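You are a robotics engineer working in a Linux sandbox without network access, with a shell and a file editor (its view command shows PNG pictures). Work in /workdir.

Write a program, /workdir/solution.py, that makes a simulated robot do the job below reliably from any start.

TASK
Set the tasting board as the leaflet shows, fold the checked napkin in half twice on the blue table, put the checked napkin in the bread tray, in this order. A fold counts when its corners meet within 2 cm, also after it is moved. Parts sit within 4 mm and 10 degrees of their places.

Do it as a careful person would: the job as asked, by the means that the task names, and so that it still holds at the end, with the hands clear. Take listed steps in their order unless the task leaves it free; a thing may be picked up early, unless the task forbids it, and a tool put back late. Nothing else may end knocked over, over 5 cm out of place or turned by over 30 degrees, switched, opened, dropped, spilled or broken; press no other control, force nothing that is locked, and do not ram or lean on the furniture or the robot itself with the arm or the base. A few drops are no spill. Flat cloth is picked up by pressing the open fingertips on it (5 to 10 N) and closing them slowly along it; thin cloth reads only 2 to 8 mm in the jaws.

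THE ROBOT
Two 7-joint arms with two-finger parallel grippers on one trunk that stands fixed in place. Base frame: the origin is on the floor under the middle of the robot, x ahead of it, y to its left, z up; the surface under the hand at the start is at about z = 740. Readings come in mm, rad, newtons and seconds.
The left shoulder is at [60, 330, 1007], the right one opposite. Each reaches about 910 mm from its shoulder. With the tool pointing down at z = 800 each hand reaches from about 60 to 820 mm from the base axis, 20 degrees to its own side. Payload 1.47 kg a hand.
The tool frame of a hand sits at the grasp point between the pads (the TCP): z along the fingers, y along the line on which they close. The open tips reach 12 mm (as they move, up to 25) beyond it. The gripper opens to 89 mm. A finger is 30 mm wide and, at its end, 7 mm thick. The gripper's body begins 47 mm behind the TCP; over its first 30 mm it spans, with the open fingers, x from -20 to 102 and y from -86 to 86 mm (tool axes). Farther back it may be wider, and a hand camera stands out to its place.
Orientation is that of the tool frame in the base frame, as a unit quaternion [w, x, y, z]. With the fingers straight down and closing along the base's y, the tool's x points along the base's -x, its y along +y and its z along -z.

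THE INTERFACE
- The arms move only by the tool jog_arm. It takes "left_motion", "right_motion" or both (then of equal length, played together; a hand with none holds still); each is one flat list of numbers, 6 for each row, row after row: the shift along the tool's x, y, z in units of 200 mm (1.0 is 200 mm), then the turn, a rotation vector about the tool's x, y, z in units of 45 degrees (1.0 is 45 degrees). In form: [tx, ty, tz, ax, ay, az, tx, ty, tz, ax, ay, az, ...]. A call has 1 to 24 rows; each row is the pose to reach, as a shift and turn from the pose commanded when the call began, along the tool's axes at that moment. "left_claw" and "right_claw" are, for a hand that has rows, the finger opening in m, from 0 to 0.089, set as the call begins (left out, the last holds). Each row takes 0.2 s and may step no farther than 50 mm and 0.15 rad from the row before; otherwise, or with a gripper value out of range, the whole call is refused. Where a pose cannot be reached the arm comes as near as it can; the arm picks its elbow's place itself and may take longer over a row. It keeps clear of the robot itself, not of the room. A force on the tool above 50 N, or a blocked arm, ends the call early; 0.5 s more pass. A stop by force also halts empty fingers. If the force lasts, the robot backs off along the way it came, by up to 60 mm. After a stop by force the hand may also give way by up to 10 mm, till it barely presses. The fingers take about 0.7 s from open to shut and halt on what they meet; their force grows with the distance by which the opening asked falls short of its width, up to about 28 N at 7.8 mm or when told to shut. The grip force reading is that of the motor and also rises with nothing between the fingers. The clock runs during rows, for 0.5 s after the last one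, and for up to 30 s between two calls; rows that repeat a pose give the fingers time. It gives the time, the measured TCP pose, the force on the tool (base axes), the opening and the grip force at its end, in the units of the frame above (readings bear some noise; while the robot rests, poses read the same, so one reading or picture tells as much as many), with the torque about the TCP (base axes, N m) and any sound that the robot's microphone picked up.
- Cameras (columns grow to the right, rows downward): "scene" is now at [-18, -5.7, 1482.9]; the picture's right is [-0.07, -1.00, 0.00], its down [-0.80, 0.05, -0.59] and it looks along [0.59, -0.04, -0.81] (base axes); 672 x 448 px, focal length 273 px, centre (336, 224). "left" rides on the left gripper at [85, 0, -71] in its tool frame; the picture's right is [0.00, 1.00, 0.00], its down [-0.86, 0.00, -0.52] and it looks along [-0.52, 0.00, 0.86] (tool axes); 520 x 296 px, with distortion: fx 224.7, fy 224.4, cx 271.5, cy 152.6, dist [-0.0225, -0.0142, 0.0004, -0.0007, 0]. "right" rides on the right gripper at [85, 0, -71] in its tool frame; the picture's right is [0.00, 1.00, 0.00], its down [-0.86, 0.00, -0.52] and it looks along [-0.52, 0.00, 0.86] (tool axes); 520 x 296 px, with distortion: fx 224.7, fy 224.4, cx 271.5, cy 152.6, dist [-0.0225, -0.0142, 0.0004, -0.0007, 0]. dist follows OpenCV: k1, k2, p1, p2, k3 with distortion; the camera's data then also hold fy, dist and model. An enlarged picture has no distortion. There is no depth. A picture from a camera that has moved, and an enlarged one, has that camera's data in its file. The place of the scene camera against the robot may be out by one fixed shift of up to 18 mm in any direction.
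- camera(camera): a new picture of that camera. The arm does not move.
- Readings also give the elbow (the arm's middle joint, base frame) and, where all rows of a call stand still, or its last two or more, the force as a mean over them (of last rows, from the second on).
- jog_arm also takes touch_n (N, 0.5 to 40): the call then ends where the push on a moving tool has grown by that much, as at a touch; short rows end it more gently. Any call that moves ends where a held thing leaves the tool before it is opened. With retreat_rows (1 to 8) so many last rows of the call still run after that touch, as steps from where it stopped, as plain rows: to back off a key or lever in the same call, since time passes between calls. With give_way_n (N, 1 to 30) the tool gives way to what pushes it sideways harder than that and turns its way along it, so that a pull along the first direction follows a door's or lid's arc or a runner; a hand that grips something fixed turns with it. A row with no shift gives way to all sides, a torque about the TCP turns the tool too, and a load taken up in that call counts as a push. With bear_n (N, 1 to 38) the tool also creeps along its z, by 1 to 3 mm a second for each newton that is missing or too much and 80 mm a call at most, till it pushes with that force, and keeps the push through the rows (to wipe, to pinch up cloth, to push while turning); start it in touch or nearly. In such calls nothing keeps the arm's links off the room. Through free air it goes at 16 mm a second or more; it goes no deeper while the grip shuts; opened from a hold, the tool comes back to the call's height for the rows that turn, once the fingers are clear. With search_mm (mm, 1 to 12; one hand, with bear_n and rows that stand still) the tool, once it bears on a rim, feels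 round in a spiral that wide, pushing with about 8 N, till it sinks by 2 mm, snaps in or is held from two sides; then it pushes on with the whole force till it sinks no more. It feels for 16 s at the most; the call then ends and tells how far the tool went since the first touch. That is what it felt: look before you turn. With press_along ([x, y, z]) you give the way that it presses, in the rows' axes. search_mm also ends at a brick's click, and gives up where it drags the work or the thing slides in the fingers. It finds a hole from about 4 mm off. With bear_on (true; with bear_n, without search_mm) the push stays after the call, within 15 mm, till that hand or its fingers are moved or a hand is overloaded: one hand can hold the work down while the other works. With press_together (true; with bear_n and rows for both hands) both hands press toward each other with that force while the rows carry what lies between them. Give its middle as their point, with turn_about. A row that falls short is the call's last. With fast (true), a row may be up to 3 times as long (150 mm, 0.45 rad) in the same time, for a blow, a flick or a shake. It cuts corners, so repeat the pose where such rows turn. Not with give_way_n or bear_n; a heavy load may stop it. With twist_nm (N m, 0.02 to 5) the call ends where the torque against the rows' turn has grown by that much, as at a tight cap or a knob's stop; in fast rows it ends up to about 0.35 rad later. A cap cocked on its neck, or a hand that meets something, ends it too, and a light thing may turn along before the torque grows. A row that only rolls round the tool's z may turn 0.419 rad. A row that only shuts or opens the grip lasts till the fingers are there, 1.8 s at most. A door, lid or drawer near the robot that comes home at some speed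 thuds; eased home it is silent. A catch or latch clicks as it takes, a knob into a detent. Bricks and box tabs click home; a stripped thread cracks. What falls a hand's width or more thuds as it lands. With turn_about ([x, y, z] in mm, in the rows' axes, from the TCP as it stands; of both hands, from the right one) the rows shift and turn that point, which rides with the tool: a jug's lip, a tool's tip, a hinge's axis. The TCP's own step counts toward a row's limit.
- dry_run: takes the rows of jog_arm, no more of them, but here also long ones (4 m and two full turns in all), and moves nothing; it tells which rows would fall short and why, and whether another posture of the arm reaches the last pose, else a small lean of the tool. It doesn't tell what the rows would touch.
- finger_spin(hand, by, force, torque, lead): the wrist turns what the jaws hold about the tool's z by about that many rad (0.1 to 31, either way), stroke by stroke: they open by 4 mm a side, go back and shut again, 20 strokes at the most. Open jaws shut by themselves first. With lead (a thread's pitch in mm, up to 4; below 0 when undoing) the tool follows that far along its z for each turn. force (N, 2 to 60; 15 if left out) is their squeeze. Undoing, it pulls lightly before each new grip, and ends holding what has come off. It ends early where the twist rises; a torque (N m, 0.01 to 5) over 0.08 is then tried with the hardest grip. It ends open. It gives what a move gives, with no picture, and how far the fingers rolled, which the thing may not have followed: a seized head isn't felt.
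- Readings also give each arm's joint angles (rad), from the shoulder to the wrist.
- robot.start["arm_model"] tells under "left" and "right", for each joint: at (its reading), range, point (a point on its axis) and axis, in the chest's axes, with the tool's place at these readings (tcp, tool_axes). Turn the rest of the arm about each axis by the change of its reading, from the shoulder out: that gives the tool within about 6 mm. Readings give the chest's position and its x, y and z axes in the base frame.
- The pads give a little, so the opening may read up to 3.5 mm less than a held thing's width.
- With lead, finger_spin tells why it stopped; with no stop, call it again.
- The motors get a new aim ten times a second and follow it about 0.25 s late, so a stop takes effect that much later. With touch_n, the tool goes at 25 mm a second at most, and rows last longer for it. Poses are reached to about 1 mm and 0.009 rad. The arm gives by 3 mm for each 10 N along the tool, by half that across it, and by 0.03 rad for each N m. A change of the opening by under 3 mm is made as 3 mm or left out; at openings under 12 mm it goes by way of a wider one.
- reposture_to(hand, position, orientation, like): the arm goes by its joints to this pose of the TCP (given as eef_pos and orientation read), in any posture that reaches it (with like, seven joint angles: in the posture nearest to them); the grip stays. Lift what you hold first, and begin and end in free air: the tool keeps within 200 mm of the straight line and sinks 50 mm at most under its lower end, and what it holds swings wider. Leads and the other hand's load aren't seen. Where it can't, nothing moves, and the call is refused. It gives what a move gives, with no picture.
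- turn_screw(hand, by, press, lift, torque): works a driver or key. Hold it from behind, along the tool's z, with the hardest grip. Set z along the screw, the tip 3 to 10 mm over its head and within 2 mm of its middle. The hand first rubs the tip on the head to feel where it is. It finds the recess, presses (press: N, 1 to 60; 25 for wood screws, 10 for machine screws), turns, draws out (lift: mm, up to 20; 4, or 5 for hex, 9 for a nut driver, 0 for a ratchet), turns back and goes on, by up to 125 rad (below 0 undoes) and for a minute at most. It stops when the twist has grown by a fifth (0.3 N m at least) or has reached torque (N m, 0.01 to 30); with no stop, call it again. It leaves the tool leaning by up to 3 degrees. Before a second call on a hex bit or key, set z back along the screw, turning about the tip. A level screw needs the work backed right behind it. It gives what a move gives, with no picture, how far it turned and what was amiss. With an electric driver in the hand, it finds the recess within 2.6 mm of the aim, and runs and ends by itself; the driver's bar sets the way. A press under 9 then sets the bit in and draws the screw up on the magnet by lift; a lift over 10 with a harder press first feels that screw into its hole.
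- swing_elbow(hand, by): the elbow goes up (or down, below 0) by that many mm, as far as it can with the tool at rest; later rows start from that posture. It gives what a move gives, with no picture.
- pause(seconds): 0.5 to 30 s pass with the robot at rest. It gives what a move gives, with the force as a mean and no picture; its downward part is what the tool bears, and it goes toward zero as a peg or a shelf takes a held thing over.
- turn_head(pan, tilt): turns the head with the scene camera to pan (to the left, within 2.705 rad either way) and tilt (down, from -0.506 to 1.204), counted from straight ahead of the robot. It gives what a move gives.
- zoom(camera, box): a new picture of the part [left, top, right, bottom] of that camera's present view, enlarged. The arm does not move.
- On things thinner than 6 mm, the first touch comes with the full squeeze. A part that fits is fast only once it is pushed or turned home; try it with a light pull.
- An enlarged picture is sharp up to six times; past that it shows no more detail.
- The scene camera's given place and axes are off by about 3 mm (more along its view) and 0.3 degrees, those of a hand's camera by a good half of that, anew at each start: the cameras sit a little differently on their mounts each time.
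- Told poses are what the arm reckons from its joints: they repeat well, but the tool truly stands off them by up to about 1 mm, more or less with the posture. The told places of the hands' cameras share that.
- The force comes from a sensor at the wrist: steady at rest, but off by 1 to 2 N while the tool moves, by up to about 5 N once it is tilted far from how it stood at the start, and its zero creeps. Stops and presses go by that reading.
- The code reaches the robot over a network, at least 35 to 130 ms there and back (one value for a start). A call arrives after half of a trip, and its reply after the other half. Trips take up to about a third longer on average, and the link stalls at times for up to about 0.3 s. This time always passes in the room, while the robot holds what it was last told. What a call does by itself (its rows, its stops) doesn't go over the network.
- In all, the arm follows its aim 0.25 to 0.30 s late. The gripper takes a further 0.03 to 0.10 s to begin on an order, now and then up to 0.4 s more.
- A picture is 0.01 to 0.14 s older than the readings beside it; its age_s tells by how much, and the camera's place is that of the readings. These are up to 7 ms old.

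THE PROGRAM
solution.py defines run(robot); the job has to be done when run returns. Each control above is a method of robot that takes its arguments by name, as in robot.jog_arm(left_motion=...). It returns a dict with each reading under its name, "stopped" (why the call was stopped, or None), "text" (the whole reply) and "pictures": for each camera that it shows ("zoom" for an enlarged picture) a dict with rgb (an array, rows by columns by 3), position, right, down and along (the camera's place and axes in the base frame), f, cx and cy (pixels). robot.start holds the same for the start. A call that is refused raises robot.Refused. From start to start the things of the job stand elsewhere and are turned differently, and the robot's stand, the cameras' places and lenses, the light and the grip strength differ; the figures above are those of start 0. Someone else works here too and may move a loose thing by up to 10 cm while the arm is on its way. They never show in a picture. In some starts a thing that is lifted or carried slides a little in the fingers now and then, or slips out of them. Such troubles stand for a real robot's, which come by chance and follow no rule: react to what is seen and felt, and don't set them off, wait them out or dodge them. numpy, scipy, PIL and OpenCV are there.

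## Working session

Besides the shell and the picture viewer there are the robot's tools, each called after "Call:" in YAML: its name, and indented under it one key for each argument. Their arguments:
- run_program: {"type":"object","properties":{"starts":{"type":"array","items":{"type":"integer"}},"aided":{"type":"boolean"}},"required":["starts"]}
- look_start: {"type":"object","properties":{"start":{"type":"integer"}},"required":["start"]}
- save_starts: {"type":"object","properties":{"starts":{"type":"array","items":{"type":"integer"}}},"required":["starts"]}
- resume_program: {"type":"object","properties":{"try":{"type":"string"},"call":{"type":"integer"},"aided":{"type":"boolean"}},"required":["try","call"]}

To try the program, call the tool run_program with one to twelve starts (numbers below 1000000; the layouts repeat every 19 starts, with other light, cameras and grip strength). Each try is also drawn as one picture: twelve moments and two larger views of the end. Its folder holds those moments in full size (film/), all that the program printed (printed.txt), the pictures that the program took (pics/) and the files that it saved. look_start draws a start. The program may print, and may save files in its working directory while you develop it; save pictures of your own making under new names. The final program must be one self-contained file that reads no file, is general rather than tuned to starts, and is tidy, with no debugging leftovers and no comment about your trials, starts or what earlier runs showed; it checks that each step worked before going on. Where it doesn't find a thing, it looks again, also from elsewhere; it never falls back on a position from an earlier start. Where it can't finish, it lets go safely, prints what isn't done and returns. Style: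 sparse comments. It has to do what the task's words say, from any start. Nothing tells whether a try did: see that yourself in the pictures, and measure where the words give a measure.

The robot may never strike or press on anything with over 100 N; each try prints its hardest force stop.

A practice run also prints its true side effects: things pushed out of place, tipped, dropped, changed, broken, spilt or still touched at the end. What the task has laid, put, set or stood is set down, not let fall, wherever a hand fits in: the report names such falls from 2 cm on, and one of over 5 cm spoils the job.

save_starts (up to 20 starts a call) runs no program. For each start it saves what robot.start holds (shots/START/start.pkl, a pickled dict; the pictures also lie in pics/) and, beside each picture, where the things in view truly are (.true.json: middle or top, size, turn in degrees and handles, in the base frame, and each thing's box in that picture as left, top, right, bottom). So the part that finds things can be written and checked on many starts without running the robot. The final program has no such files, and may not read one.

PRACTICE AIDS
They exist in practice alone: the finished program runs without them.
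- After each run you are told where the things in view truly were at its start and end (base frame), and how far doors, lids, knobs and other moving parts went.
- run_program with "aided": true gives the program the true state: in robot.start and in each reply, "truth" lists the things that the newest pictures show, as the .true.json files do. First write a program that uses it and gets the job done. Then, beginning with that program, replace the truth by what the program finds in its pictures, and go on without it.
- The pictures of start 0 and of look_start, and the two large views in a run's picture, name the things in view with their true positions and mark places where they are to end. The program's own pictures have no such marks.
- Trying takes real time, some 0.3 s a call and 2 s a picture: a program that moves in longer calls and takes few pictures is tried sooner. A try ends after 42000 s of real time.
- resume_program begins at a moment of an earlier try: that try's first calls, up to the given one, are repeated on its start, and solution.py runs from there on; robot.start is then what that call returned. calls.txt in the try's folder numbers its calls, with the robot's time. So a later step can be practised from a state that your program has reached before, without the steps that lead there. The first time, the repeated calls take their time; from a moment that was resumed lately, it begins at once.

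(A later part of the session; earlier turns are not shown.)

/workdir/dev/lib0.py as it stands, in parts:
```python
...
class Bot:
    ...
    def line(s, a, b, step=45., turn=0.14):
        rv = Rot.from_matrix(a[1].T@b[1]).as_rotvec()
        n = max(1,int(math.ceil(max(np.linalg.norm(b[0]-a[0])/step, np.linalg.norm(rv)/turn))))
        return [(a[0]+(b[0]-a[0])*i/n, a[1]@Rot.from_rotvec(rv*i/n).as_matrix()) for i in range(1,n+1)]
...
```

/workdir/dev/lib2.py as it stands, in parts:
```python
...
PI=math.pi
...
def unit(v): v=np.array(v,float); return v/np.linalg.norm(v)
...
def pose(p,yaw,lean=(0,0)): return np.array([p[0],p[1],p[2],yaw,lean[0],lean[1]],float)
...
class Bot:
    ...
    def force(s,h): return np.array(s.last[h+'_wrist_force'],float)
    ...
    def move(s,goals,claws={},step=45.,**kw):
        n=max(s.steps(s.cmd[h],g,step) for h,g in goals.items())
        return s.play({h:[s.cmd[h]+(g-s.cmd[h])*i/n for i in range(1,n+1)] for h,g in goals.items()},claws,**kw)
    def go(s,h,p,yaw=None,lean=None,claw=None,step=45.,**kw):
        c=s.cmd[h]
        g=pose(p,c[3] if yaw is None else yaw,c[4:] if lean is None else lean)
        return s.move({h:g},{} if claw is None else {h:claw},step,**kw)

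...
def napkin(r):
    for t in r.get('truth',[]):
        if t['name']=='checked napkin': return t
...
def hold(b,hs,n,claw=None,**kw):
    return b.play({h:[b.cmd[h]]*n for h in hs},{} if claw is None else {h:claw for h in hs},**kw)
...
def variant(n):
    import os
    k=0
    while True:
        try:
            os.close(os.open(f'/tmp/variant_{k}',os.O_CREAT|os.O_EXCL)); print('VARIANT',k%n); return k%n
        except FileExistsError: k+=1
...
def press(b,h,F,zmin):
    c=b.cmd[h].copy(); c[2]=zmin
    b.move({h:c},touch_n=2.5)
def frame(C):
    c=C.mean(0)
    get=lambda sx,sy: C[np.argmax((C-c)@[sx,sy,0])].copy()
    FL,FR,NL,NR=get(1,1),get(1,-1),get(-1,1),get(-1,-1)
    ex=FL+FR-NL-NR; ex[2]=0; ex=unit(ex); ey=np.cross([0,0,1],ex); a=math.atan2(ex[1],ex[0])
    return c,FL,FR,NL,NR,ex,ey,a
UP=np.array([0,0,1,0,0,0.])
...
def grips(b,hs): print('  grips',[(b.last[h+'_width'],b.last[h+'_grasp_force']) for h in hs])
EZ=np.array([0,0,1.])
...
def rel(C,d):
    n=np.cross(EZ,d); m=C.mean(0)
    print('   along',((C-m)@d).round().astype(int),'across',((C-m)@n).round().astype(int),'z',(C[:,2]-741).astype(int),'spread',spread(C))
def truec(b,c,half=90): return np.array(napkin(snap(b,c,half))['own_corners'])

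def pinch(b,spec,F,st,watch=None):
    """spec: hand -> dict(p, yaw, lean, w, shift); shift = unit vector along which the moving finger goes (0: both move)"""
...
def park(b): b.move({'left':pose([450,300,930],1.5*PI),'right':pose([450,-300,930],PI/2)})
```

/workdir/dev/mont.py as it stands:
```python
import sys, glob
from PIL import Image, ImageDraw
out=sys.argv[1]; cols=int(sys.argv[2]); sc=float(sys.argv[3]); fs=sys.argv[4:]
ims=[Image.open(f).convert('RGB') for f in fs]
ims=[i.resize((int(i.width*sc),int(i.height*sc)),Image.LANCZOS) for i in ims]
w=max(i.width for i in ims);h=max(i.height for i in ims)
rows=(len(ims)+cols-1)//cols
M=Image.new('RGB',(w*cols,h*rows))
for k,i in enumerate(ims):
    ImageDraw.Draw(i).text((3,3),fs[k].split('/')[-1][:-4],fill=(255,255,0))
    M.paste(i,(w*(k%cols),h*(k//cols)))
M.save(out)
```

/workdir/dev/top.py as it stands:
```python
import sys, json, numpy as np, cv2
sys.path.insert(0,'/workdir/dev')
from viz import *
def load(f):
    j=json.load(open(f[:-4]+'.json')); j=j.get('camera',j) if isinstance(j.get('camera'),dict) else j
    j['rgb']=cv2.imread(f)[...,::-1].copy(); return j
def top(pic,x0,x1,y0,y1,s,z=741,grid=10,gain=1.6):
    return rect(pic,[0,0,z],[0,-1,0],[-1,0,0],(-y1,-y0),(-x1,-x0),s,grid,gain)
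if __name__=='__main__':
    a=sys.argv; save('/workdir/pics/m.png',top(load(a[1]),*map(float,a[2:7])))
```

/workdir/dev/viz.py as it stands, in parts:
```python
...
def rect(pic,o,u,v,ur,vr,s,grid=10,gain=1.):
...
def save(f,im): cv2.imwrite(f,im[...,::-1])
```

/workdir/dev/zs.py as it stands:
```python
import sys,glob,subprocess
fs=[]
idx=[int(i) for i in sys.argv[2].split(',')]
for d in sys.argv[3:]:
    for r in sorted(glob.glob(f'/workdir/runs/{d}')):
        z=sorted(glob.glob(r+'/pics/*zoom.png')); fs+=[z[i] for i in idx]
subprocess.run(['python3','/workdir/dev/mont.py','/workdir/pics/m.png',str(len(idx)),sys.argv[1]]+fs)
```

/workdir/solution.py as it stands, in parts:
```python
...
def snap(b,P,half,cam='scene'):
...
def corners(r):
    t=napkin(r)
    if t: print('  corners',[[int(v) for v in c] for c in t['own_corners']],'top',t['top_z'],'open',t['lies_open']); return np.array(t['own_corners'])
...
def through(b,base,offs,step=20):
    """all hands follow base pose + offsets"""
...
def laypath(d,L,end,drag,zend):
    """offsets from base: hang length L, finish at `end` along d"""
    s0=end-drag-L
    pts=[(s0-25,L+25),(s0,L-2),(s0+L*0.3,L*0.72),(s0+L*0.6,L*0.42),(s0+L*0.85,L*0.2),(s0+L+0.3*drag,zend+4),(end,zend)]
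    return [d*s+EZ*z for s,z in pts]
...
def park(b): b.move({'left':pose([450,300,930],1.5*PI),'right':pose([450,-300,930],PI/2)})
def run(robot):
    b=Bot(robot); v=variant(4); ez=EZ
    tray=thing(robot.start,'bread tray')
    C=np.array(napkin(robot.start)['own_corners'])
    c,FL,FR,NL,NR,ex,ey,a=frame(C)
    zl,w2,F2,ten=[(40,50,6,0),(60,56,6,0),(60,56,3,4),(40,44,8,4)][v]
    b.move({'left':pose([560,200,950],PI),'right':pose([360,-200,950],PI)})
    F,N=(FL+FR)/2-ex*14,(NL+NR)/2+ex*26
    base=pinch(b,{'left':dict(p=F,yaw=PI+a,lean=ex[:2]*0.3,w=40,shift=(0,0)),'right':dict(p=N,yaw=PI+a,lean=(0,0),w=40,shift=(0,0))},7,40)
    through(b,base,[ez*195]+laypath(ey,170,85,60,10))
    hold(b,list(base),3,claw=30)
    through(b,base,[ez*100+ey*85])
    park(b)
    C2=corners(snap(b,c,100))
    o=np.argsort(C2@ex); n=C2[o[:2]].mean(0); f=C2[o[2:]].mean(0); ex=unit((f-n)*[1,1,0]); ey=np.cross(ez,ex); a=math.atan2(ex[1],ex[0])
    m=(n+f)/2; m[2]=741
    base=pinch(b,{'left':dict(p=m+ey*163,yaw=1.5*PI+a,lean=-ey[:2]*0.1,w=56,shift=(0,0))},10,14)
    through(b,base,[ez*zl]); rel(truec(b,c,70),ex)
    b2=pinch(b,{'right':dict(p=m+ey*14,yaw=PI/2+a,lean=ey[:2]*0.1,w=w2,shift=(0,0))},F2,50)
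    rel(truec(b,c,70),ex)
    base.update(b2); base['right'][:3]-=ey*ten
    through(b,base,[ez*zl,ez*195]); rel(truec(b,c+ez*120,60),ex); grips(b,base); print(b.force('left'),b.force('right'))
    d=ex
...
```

View /workdir/pics/m.png

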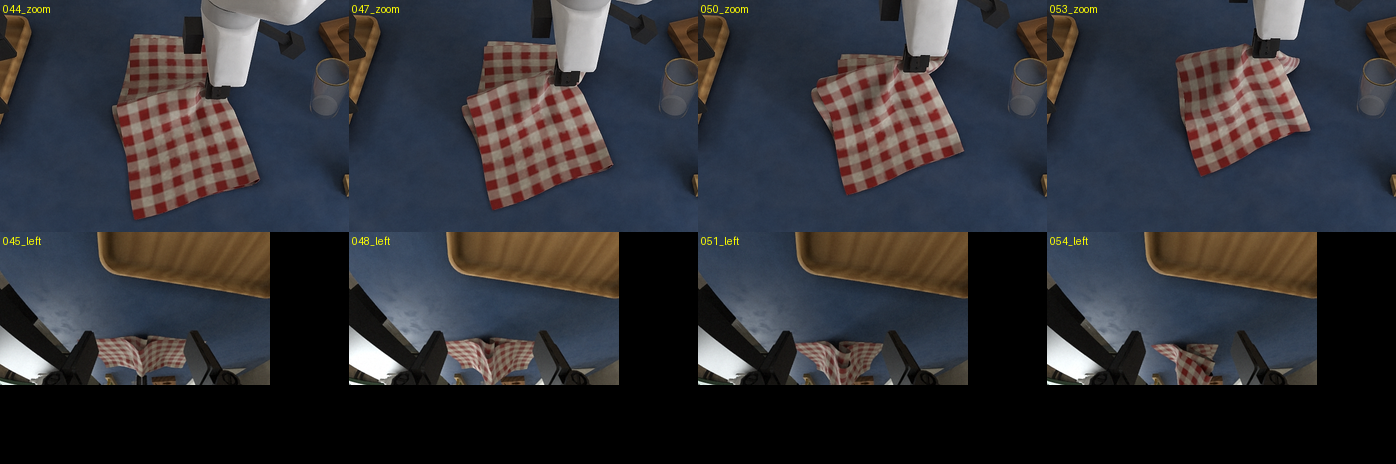

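```bash
cd /workdir
python3 - <<'E'
s=open('solution.py').read()
s=s.replace("through(b,base,[ez*195]+laypath(ey,170,85,60,10))","base={h:g+np.r_[-20,60,0,0,0,0] for h,g in base.items()}\n    through(b,base,[ez*100+ex*20-ey*60,ez*195-ey*70]+laypath(ey,170,85,50,10))")
s=s.replace("def run(robot):\n","def run(robot):\n    try: main(robot)\n    except robot.Refused as e: print('REFUSED',e)\ndef main(robot):\n")
s=s.replace("    C2=corners(snap(b,c,100))\n","    c=c+[-20,60,0]; C2=corners(snap(b,c,100))\n")
open('solution.py','w').write(s)
E
rm -f /tmp/variant_*
```

```text
(no output)
```

Call:
run_program:
  starts: [0,19,38,57]
  aided: true

```text
start 0: the program ran to its end; ended at 104 s after 67 calls; force stops 0; side effects: none; picture: runs/026_start0/film.png
truly, at the start (base frame, mm): beer tasting board middle [652.0, -414.0, 751.0], turned -76.0 degrees; tasting glass middle [509.0, -237.0, 784.0], turned 14.0 degrees; wheat beer card middle [370.0, -408.0, 770.0], turned -90.0 degrees; tasting glass middle [485.0, -345.0, 784.0], turned -122.0 degrees; pale beer card middle [370.0, -275.0, 770.0], turned -90.0 degrees; tasting glass middle [328.0, -417.0, 784.0], turned -3.0 degrees; amber beer card middle [370.0, -474.0, 770.0], turned -90.0 degrees; tasting glass middle [508.0, -478.0, 784.0], turned 24.0 degrees; hoppy beer card middle [370.0, -342.0, 770.0], turned -90.0 degrees; checked napkin middle [516.0, 5.0, 740.0], its own corners [[325.0, 186.0, 741.0], [338.0, -176.0, 741.0], [698.0, -170.0, 741.0], [685.0, 193.0, 741.0]], 100% lying open; blue table top [645.0, -30.0, 740.0], turned -90.0 degrees; bread tray top [602.0, 366.0, 745.0], turned -98.0 degrees; leaflet middle [867.0, -378.0, 873.0], turned -86.0 degrees
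truly, at the end (base frame, mm): beer tasting board middle [652.0, -414.0, 751.0], turned -76.0 degrees; tasting glass middle [509.0, -237.0, 784.0], turned 14.0 degrees; wheat beer card middle [370.0, -408.0, 770.0], turned -90.0 degrees; tasting glass middle [485.0, -345.0, 784.0], turned -122.0 degrees; pale beer card middle [370.0, -275.0, 770.0], turned -90.0 degrees; tasting glass middle [328.0, -417.0, 784.0], turned -3.0 degrees; amber beer card middle [370.0, -474.0, 770.0], turned -90.0 degrees; tasting glass middle [508.0, -478.0, 784.0], turned 24.0 degrees; hoppy beer card middle [370.0, -342.0, 770.0], turned -90.0 degrees; checked napkin middle [572.0, 353.0, 757.0], its own corners [[468.0, 283.0, 756.0], [487.0, 294.0, 765.0], [528.0, 310.0, 746.0], [467.0, 279.0, 772.0]], 26% lying open; blue table top [645.0, -30.0, 740.0], turned -90.0 degrees; bread tray top [602.0, 366.0, 745.0], turned -98.0 degrees; leaflet middle [867.0, -378.0, 873.0], turned -86.0 degrees; bread tray middle [602.0, 366.0, 755.0], turned -98.0 degrees
VARIANT 2
pinch [(2.0, 27.8), (2.0, 28.1)] [[8, 8], [10, 6]]
  corners [[308, -6, 741], [317, -14, 742], [677, -8, 742], [669, -3, 741]] top 756.0 open 0.53
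pinch [(4.5, 5.7)] [[13, 12, 13, 11]]
   along [-180 -160  167  173] across [ 6 -2 -5  1] z [0 1 1 0] spread 353
pinch [(3.2, 12.1)] [[8, 5]]
   along [-150 -119  130  139] across [-1 -5  0  6] z [0 1 1 0] spread 288
   along [-35 -34  46  24] across [-10   2   4   3] z [48 80 79 65] spread 87
  grips [(2.0, 27.8), (3.2, 13.0)]
[-0.1 -0.3 -0.3] [-0.6  0.3 -0.3]
   along [-30   2  23   6] across [-17  -7  13  11] z [0 1 0 0] spread 61
pinch [(1.5, 27.6)] [[10, 10, 10, 10, 11, 11, 10]]
   along [ 16 -46  10  21] across [ 22 -14 -28  20] z [ 0 41 67  0] spread 86
  grips [(1.5, 27.8)]
   along [-21   1  43 -24] across [  5   2 -10   2] z [15 24  5 31] spread 73

start 19: the program ran to its end; ended at 110 s after 67 calls; force stops 0; side effects: none; picture: runs/026_start19/film.png
truly, at the start (base frame, mm): beer tasting board middle [652.0, -414.0, 751.0], turned -76.0 degrees; tasting glass middle [509.0, -237.0, 784.0], turned 14.0 degrees; wheat beer card middle [370.0, -408.0, 770.0], turned -90.0 degrees; tasting glass middle [485.0, -345.0, 784.0], turned -122.0 degrees; pale beer card middle [370.0, -275.0, 770.0], turned -90.0 degrees; tasting glass middle [328.0, -417.0, 784.0], turned -3.0 degrees; amber beer card middle [370.0, -474.0, 770.0], turned -90.0 degrees; tasting glass middle [508.0, -478.0, 784.0], turned 24.0 degrees; hoppy beer card middle [370.0, -342.0, 770.0], turned -90.0 degrees; checked napkin middle [516.0, 5.0, 740.0], its own corners [[325.0, 186.0, 741.0], [338.0, -176.0, 741.0], [698.0, -170.0, 741.0], [685.0, 193.0, 741.0]], 100% lying open; blue table top [645.0, -30.0, 740.0], turned -90.0 degrees; bread tray top [602.0, 366.0, 745.0], turned -98.0 degrees; leaflet middle [867.0, -378.0, 873.0], turned -86.0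 degrees
truly, at the end (base frame, mm): beer tasting board middle [652.0, -414.0, 751.0], turned -76.0 degrees; tasting glass middle [509.0, -237.0, 784.0], turned 14.0 degrees; wheat beer card middle [370.0, -408.0, 770.0], turned -90.0 degrees; tasting glass middle [485.0, -345.0, 784.0], turned -122.0 degrees; pale beer card middle [370.0, -275.0, 770.0], turned -90.0 degrees; tasting glass middle [328.0, -417.0, 784.0], turned -3.0 degrees; amber beer card middle [370.0, -474.0, 770.0], turned -90.0 degrees; tasting glass middle [508.0, -478.0, 784.0], turned 24.0 degrees; hoppy beer card middle [370.0, -342.0, 770.0], turned -90.0 degrees; checked napkin middle [596.0, 365.0, 750.0], its own corners [[477.0, 315.0, 746.0], [482.0, 322.0, 747.0], [530.0, 257.0, 746.0], [517.0, 283.0, 747.0]], 29% lying open; blue table top [645.0, -30.0, 740.0], turned -90.0 degrees; bread tray top [602.0, 366.0, 745.0], turned -98.0 degrees; leaflet middle [867.0, -378.0, 873.0], turned -86.0 degrees; bread tray middle [602.0, 366.0, 755.0], turned -98.0 degrees
VARIANT 3
pinch [(1.9, 26.5), (1.9, 26.9)] [[7, 7], [8, 6]]
  corners [[312, -9, 741], [318, -15, 741], [679, -8, 742], [673, 2, 741]] top 756.0 open 0.53
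pinch [(6.8, 13.1)] [[11, 13, 12, 12]]
   along [-173 -162  169  167] across [ 4  0 -6  2] z [0 1 1 0] spread 342
pinch [(10.8, 24.8)] [[10, 8]]
   along [-160 -148  154  155] across [ 3  0 -7  4] z [0 1 1 0] spread 315
   along [ -2 -35  23  13] across [-4 -2 -2  8] z [36 60 53 43] spread 58
  grips [(3.2, 2.6), (10.8, 25.4)]
[-0.2  0.1  0.1] [ 0.5  0.4 -0.2]
   along [-12  -1  11   2] across [-5 -4 -3 12] z [ 0  1  0 -1] spread 23
pinch [(4.1, 10.2)] [[9, 12, 11, 10, 11, 12, 10]]
   along [-13 -18  21  10] across [ 25  24 -33 -16] z [37 47 39 46] spread 70
  grips [(2.7, 8.7)]
   along [-7  1  0  6] across [ 31  34 -47 -18] z [5 6 5 6] spread 81

start 38: the program ran to its end; ended at 113 s after 67 calls; force stops 0; side effects: none; picture: runs/026_start38/film.png
truly, at the start (base frame, mm): beer tasting board middle [652.0, -415.0, 751.0], turned -76.0 degrees; tasting glass middle [509.0, -237.0, 784.0], turned 14.0 degrees; wheat beer card middle [370.0, -408.0, 770.0], turned -90.0 degrees; tasting glass middle [485.0, -345.0, 784.0], turned -122.0 degrees; pale beer card middle [370.0, -276.0, 770.0], turned -90.0 degrees; tasting glass middle [328.0, -417.0, 784.0], turned -3.0 degrees; amber beer card middle [370.0, -474.0, 770.0], turned -90.0 degrees; tasting glass middle [508.0, -478.0, 784.0], turned 24.0 degrees; hoppy beer card middle [370.0, -342.0, 770.0], turned -90.0 degrees; checked napkin middle [516.0, 5.0, 740.0], its own corners [[325.0, 186.0, 741.0], [338.0, -176.0, 741.0], [698.0, -171.0, 741.0], [685.0, 193.0, 741.0]], 100% lying open; blue table top [645.0, -30.0, 740.0], turned -90.0 degrees; bread tray top [602.0, 366.0, 745.0], turned -98.0 degrees
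truly, at the end (base frame, mm): beer tasting board middle [652.0, -415.0, 751.0], turned -76.0 degrees; tasting glass middle [509.0, -237.0, 784.0], turned 14.0 degrees; wheat beer card middle [370.0, -408.0, 770.0], turned -90.0 degrees; tasting glass middle [485.0, -345.0, 784.0], turned -122.0 degrees; pale beer card middle [370.0, -276.0, 770.0], turned -90.0 degrees; tasting glass middle [328.0, -417.0, 784.0], turned -3.0 degrees; amber beer card middle [370.0, -474.0, 770.0], turned -90.0 degrees; tasting glass middle [508.0, -478.0, 784.0], turned 24.0 degrees; hoppy beer card middle [370.0, -342.0, 770.0], turned -90.0 degrees; checked napkin middle [496.0, 107.0, 753.0], its own corners [[365.0, 60.0, 741.0], [454.0, -12.0, 741.0], [425.0, 55.0, 741.0], [466.0, 104.0, 741.0]], 26% lying open; blue table top [645.0, -30.0, 740.0], turned -90.0 degrees; bread tray top [593.0, 312.0, 745.0], turned -118.0 degrees; bread tray middle [593.0, 312.0, 755.0], turned -118.0 degrees; leaflet middle [866.0, -378.0, 873.0], turned -86.0 degrees
VARIANT 1
pinch [(2.0, 27.7), (2.4, 3.8)] [[7, 6], [9, 7]]
  corners [[309, -7, 741], [316, -13, 742], [677, -9, 742], [668, -5, 741]] top 756.0 open 0.53
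pinch [(7.2, 22.3)] [[12, 13, 11, 12]]
   along [-158 -150  157  151] across [-5 -9  5  9] z [0 1 0 0] spread 315
pinch [(1.6, 27.8)] [[10, 7]]
   along [-155 -131  146  140] across [ -8 -16  10  14] z [0 0 1 0] spread 301
   along [-31 -20  31  20] across [  4 -64  12  48] z [ 10 114  17   1] spread 164
  grips [(2.4, 9.0), (1.6, 28.3)]
[-0.4 -0.4 -0.3] [0.  0.4 0. ]
   along [-62  26  -2  39] across [  9 -64   3  52] z [0 0 0 0] spread 117
pinch [(35.2, 15.2)] [[11, 10, 10, 11, 9, 10, 10]]
   along [-38 -27   1  64] across [ 50 -64   4   9] z [0 0 0 0] spread 117
  grips [(28.0, 20.1)]
   along [-45 -17   0  62] across [ 44 -67   4  19] z [0 0 0 0] spread 117

start 57: the program ran to its end; ended at 111 s after 67 calls; force stops 0; side effects: none; picture: runs/026_start57/film.png
truly, at the start (base frame, mm): beer tasting board middle [652.0, -414.0, 751.0], turned -76.0 degrees; tasting glass middle [509.0, -237.0, 784.0], turned 14.0 degrees; wheat beer card middle [370.0, -408.0, 770.0], turned -90.0 degrees; tasting glass middle [485.0, -345.0, 784.0], turned -122.0 degrees; pale beer card middle [370.0, -275.0, 770.0], turned -90.0 degrees; tasting glass middle [328.0, -417.0, 784.0], turned -3.0 degrees; amber beer card middle [370.0, -474.0, 770.0], turned -90.0 degrees; tasting glass middle [508.0, -478.0, 784.0], turned 24.0 degrees; hoppy beer card middle [370.0, -342.0, 770.0], turned -90.0 degrees; checked napkin middle [516.0, 5.0, 740.0], its own corners [[325.0, 186.0, 741.0], [338.0, -176.0, 741.0], [698.0, -170.0, 741.0], [685.0, 193.0, 741.0]], 100% lying open; blue table top [645.0, -30.0, 740.0], turned -90.0 degrees; bread tray top [602.0, 366.0, 745.0], turned -98.0 degrees
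truly, at the end (base frame, mm): beer tasting board middle [652.0, -414.0, 751.0], turned -76.0 degrees; tasting glass middle [509.0, -237.0, 784.0], turned 14.0 degrees; wheat beer card middle [370.0, -408.0, 770.0], turned -90.0 degrees; tasting glass middle [485.0, -345.0, 784.0], turned -122.0 degrees; pale beer card middle [370.0, -275.0, 770.0], turned -90.0 degrees; tasting glass middle [328.0, -417.0, 784.0], turned -3.0 degrees; amber beer card middle [370.0, -474.0, 770.0], turned -90.0 degrees; tasting glass middle [508.0, -478.0, 784.0], turned 24.0 degrees; hoppy beer card middle [370.0, -342.0, 770.0], turned -90.0 degrees; checked napkin middle [488.0, 93.0, 748.0], its own corners [[366.0, 48.0, 741.0], [424.0, -6.0, 741.0], [456.0, -23.0, 741.0], [450.0, 98.0, 744.0]], 30% lying open; blue table top [645.0, -30.0, 740.0], turned -90.0 degrees; bread tray top [602.0, 366.0, 745.0], turned -98.0 degrees; leaflet middle [867.0, -378.0, 873.0], turned -86.0 degrees; bread tray middle [602.0, 366.0, 755.0], turned -98.0 degrees
VARIANT 0
pinch [(2.0, 25.7), (2.0, 26.0)] [[7, 7], [9, 6]]
  corners [[309, -8, 741], [317, -15, 742], [678, -8, 742], [669, -2, 741]] top 755.0 open 0.53
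pinch [(3.2, 25.8)] [[13, 12, 12, 10]]
   along [-176 -167  175  167] across [ 4  1 -4  0] z [0 1 1 0] spread 351
pinch [(9.9, 25.2)] [[10, 8]]
   along [-159 -148  154  153] across [ 3 -1 -6  4] z [0 1 1 0] spread 314
   along [-21  -7  19   9] across [ 22 -18 -37  33] z [ 0 53 44  3] spread 84
  grips [(2.9, 25.7), (9.9, 24.5)]
[ 0.2 -0.2 -0.1] [-0.1  0.7  0. ]
   along [-54   0  26  28] across [ 18 -35 -50  66] z [0 0 0 3] spread 116
pinch [(0.0, 19.7)] [[10, 12, 10, 11, 11, 10, 10]]
   along [-27 -25 -15  68] across [ 55 -24 -59  29] z [0 0 0 3] spread 121
  grips [(0.0, 21.0)]
   along [-35 -21  -6  62] across [ 50 -28 -61  39] z [0 0 0 3] spread 121
```

```bash
cd /workdir && python3 dev/zs.py 0.42 2,3,4,5,6 '026_*'
```

```text
(no output)
```

View /workdir/pics/m.png

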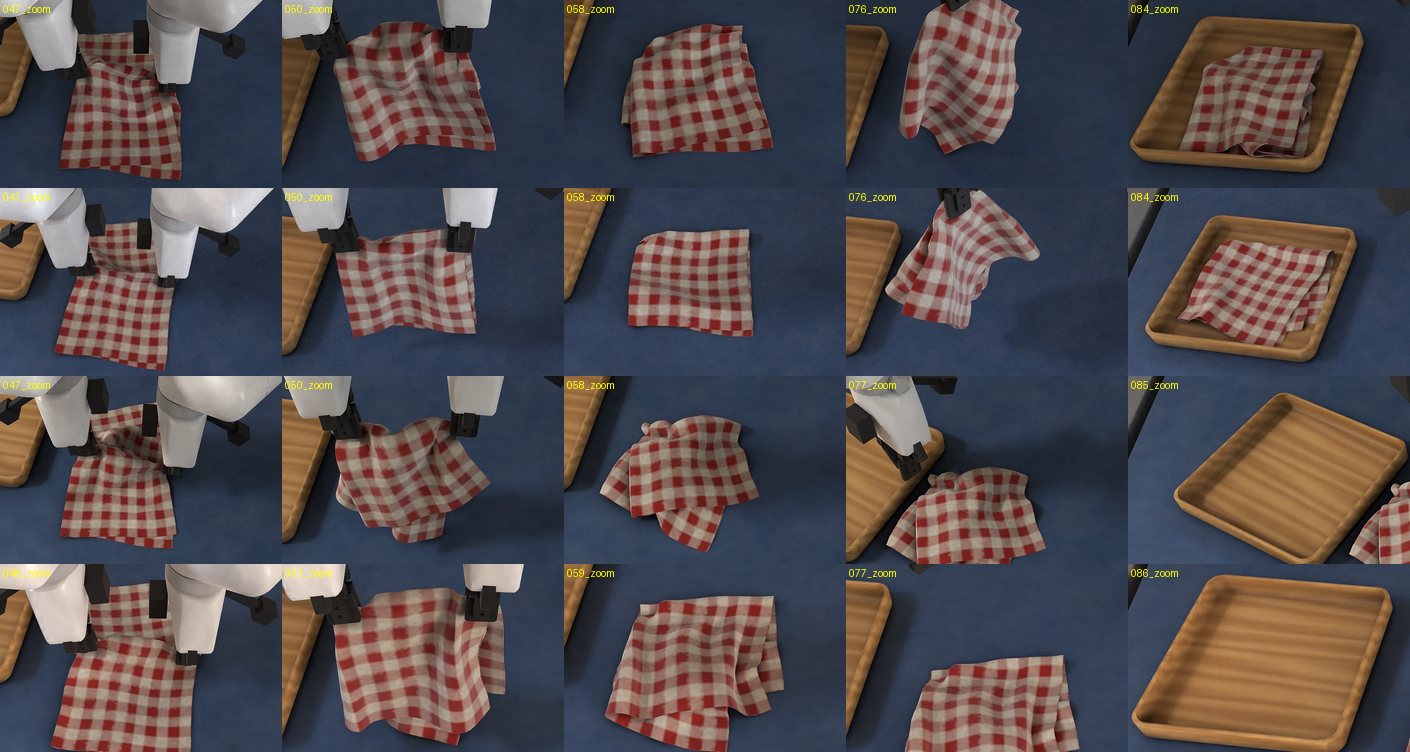

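```bash
cd /workdir
cat dev/lib2.py > solution.py; cat >> solution.py <<'E'
def run(robot):
    b=Bot(robot)
    b.move({'left':pose([400,8,1010],PI,(0,0)),'right':pose([400,-400,1000],PI)})
    b.go('left',[430,8,1020],lean=(0.5,0))
    p=robot.camera(camera='left')['pictures']['left']
    for P in ([600,100],[600,-80],[420,100],[420,-80]): snap(b,P+[741],100,'left')
    snap(b,[512,8,741],150,'left')
E
```

```text
(no output)
```

Call:
run_program:
  starts: [0]
  aided: true

```text
start 0: the program ran to its end; ended at 7 s after 13 calls; force stops 0; side effects: none; picture: runs/027_start0/film.png
truly, at the start (base frame, mm): beer tasting board middle [652.0, -414.0, 751.0], turned -76.0 degrees; tasting glass middle [509.0, -237.0, 784.0], turned 14.0 degrees; wheat beer card middle [370.0, -408.0, 770.0], turned -90.0 degrees; tasting glass middle [485.0, -345.0, 784.0], turned -122.0 degrees; pale beer card middle [370.0, -275.0, 770.0], turned -90.0 degrees; tasting glass middle [328.0, -417.0, 784.0], turned -3.0 degrees; amber beer card middle [370.0, -474.0, 770.0], turned -90.0 degrees; tasting glass middle [508.0, -478.0, 784.0], turned 24.0 degrees; hoppy beer card middle [370.0, -342.0, 770.0], turned -90.0 degrees; checked napkin middle [516.0, 5.0, 740.0], its own corners [[325.0, 186.0, 741.0], [338.0, -176.0, 741.0], [698.0, -170.0, 741.0], [685.0, 193.0, 741.0]], 100% lying open; blue table top [645.0, -30.0, 740.0], turned -90.0 degrees; bread tray top [602.0, 366.0, 745.0], turned -98.0 degrees; leaflet middle [867.0, -378.0, 873.0], turned -86.0 degrees
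truly, at the end (base frame, mm): beer tasting board middle [652.0, -414.0, 751.0], turned -76.0 degrees; tasting glass middle [509.0, -237.0, 784.0], turned 14.0 degrees; wheat beer card middle [370.0, -408.0, 770.0], turned -90.0 degrees; tasting glass middle [485.0, -345.0, 784.0], turned -122.0 degrees; pale beer card middle [370.0, -275.0, 770.0], turned -90.0 degrees; tasting glass middle [328.0, -417.0, 784.0], turned -3.0 degrees; amber beer card middle [370.0, -474.0, 770.0], turned -90.0 degrees; tasting glass middle [508.0, -478.0, 784.0], turned 24.0 degrees; hoppy beer card middle [370.0, -342.0, 770.0], turned -90.0 degrees; checked napkin middle [516.0, 5.0, 740.0], its own corners [[325.0, 186.0, 741.0], [338.0, -176.0, 741.0], [698.0, -170.0, 741.0], [685.0, 193.0, 741.0]], 100% lying open; blue table top [645.0, -30.0, 740.0], turned -90.0 degrees; bread tray top [602.0, 366.0, 745.0], turned -98.0 degrees
```

```bash
cd /workdir && ls runs/027_start0/pics | tr '\n' ' ' && cat > /tmp/a.py <<'E'
import sys,glob; sys.path.insert(0,'/workdir/dev')
from top import *
C=np.array([[325.0, 186.0, 741.0], [338.0, -176.0, 741.0], [698.0, -170.0, 741.0], [685.0, 193.0, 741.0]]); c=C.mean(0)
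ex=C[2]+C[3]-C[0]-C[1]; ex/=np.linalg.norm(ex); ey=np.cross([0,0,1],ex)
ims=[rect(load(f),c,-ey,-ex,(-200,200),(-200,200),2.5,0,1.3) for f in sorted(glob.glob('/workdir/runs/027_start0/pics/*zoom.png'))]
im=ims[-1].copy()
for k in ims[:-1]:
    m=cv2.erode((k.sum(2)>0).astype(np.uint8),np.ones((5,5)))>0; im[m]=k[m]
cv2.imwrite('/workdir/pics/flat.png',im[...,::-1])
cv2.line(im,(500,0),(500,1000),(0,255,0)); cv2.line(im,(0,500),(1000,500),(0,255,0))
save('/workdir/pics/m.png',im)
E
python3 /tmp/a.py
```

```text
000_left.json 000_left.png 000_right.json 000_right.png 000_scene.json 000_scene.png 004_left.json 004_left.png 005_left.json 005_left.png 006_zoom.json 006_zoom.png 007_left.json 007_left.png 008_zoom.json 008_zoom.png 009_left.json 009_left.png 010_zoom.json 010_zoom.png 011_left.json 011_left.png 012_zoom.json 012_zoom.png 013_left.json 013_left.png 014_zoom.json 014_zoom.png 
```

View /workdir/pics/m.png

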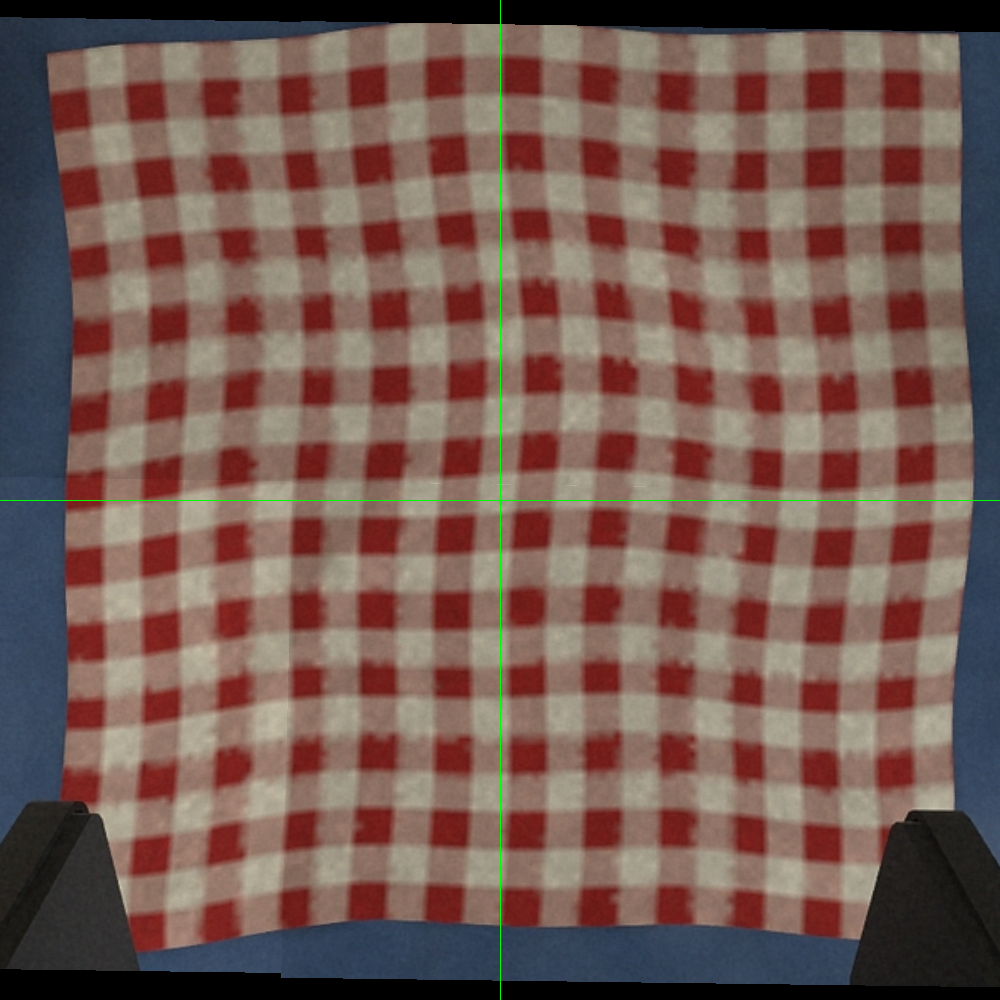

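```bash
cd /workdir
cat > /tmp/a.py <<'E'
import sys,glob; sys.path.insert(0,'/workdir/dev')
from top import *
from scipy.ndimage import gaussian_filter1d as gf
im=cv2.imread('/workdir/pics/flat.png')[...,::-1].astype(float)
s=(im[...,0]-im[...,2])/(im.sum(2)+1)
def edge(a):
    out=[]
    for r in a:
        r=gf(r,0.7); i=np.argmax(r>-0.06); out.append(i-1+(-0.06-r[i-1])/(r[i]-r[i-1]))
    return np.array(out)
W=1200; P=np.full((500,W,3),255,np.uint8)
for k,(a,o) in enumerate(((s[60:790,20:],60),(s[60:790,990::-1],60),(s[975::-1,150:850].T,150))):
    e=edge(a); d=gf(e,2.5,order=1)
    pts=np.c_[(np.arange(len(d))+o)*1.2,80+160*k-d*350].astype(np.int32); cv2.polylines(P,[pts],False,(0,0,0))
for x in range(0,1000,25): cv2.line(P,(int(x*1.2),0),(int(x*1.2),8),(255,0,0))
save('/workdir/pics/m.png',P)
E
python3 /tmp/a.py; python3 dev/mont.py pics/m2.png 1 1.3 runs/018_start0/pics/026_zoom.png
```

```text
/tmp/a.py:9: RuntimeWarning: divide by zero encountered in scalar divide
  r=gf(r,0.7); i=np.argmax(r>-0.06); out.append(i-1+(-0.06-r[i-1])/(r[i]-r[i-1]))
/tmp/a.py:14: RuntimeWarning: invalid value encountered in cast
  pts=np.c_[(np.arange(len(d))+o)*1.2,80+160*k-d*350].astype(np.int32); cv2.polylines(P,[pts],False,(0,0,0))
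```

View /workdir/pics/m.png

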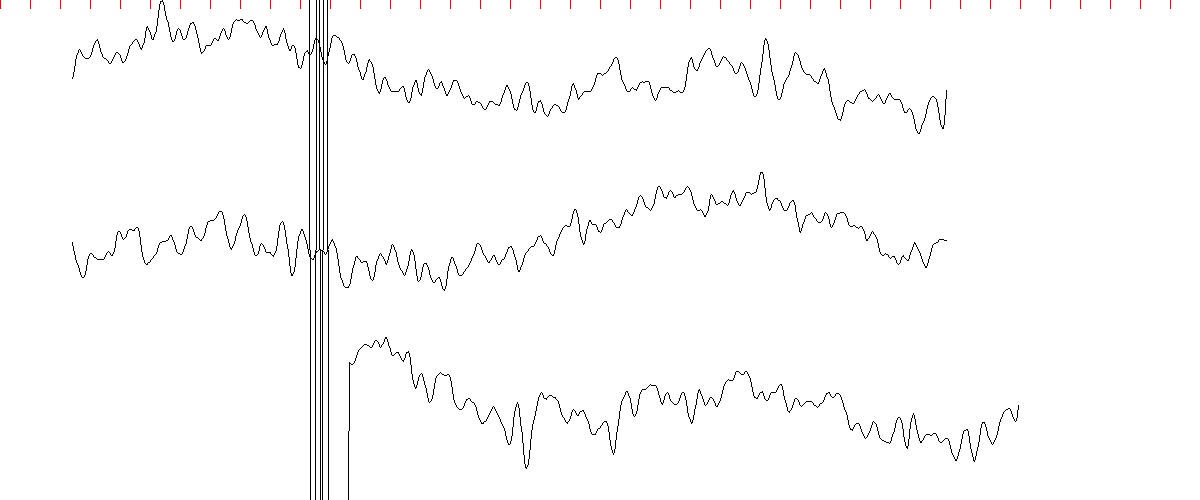

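```bash
cd /workdir
cat dev/lib2.py > solution.py; cat >> solution.py <<'E'
def run(robot):
    try: main(robot)
    except robot.Refused as e: print('REFUSED',e)
def main(robot):
    b=Bot(robot); v=variant(4); ez=EZ
    C=np.array(napkin(robot.start)['own_corners'])
    c,FL,FR,NL,NR,ex,ey,a=frame(C)
    b.move({'left':pose([560,200,950],PI),'right':pose([360,-200,950],PI)})
    F,N=(FL+FR)/2-ex*14,(NL+NR)/2+ex*26
    base=pinch(b,{'left':dict(p=F,yaw=PI+a,lean=ex[:2]*0.3,w=40,shift=(0,0)),'right':dict(p=N,yaw=PI+a,lean=(0,0),w=40,shift=(0,0))},7,40)
    base={h:g+np.r_[-10,0,0,0,0,0] for h,g in base.items()}
    through(b,base,[ez*195]+laypath(-ey,170,50,50,10))
    hs=list(base); e=-ey*50
    if v<2:
        z=[5,2.5][v]
        through(b,base,[e+ez*(z+2)])
        hold(b,hs,2,claw=20)
        through(b,base,[e-ey*5+ez*z,e-ey*40+ez*z],step=6)
    else:
        hold(b,hs,2,claw=30)
        through(b,base,[e+ez*40,e+ey*45+ez*40,e+ey*45+ez*12])
        for h in hs: press(b,h,2,base[h][2]-10)
        Fs=[2,4][v-2]
        hold(b,hs,3,bear_n=Fs)
        b.move({h:b.cmd[h]+np.r_[-ey*20,0,0,0] for h in hs},step=5,bear_n=Fs)
    b.move({h:b.cmd[h]+UP*100 for h in hs})
    park(b)
    C2=corners(snap(b,c,100)); print('   pairs',(C2[0]-C2[1])[:2],(C2[3]-C2[2])[:2])
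    o=np.argsort(C2@ex); n=C2[o[:2]].mean(0); f=C2[o[2:]].mean(0); ex=unit((f-n)*[1,1,0]); ey=np.cross(ez,ex); a=math.atan2(ex[1],ex[0])
    m=(n+f)/2; m[2]=741; E=m+ey*(((C2[1]+C2[2])/2-m)@ey+8.6)
    base=pinch(b,{'left':dict(p=E-ey*6,yaw=1.5*PI+a,lean=-ey[:2]*0.1,w=54,shift=(0,0)),'right':dict(p=m-ey*166-ex*3,yaw=PI/2+a,lean=ey[:2]*0.1,w=54,shift=(0,0))},12,20)
    rel(truec(b,c,70),ex)
    through(b,base,[ez*190]); rel(truec(b,c+ez*120,60),ex); grips(b,base); print(b.force('left'),b.force('right'))
    d=-ex
    through(b,base,laypath(d,158,70,50,10))
    hold(b,list(base),3,claw=30)
    through(b,base,[ez*100+d*70])
    park(b)
    C3=truec(b,c,60); rel(C3,d)
E
rm -f /tmp/variant_*
```

```text
(no output)
```

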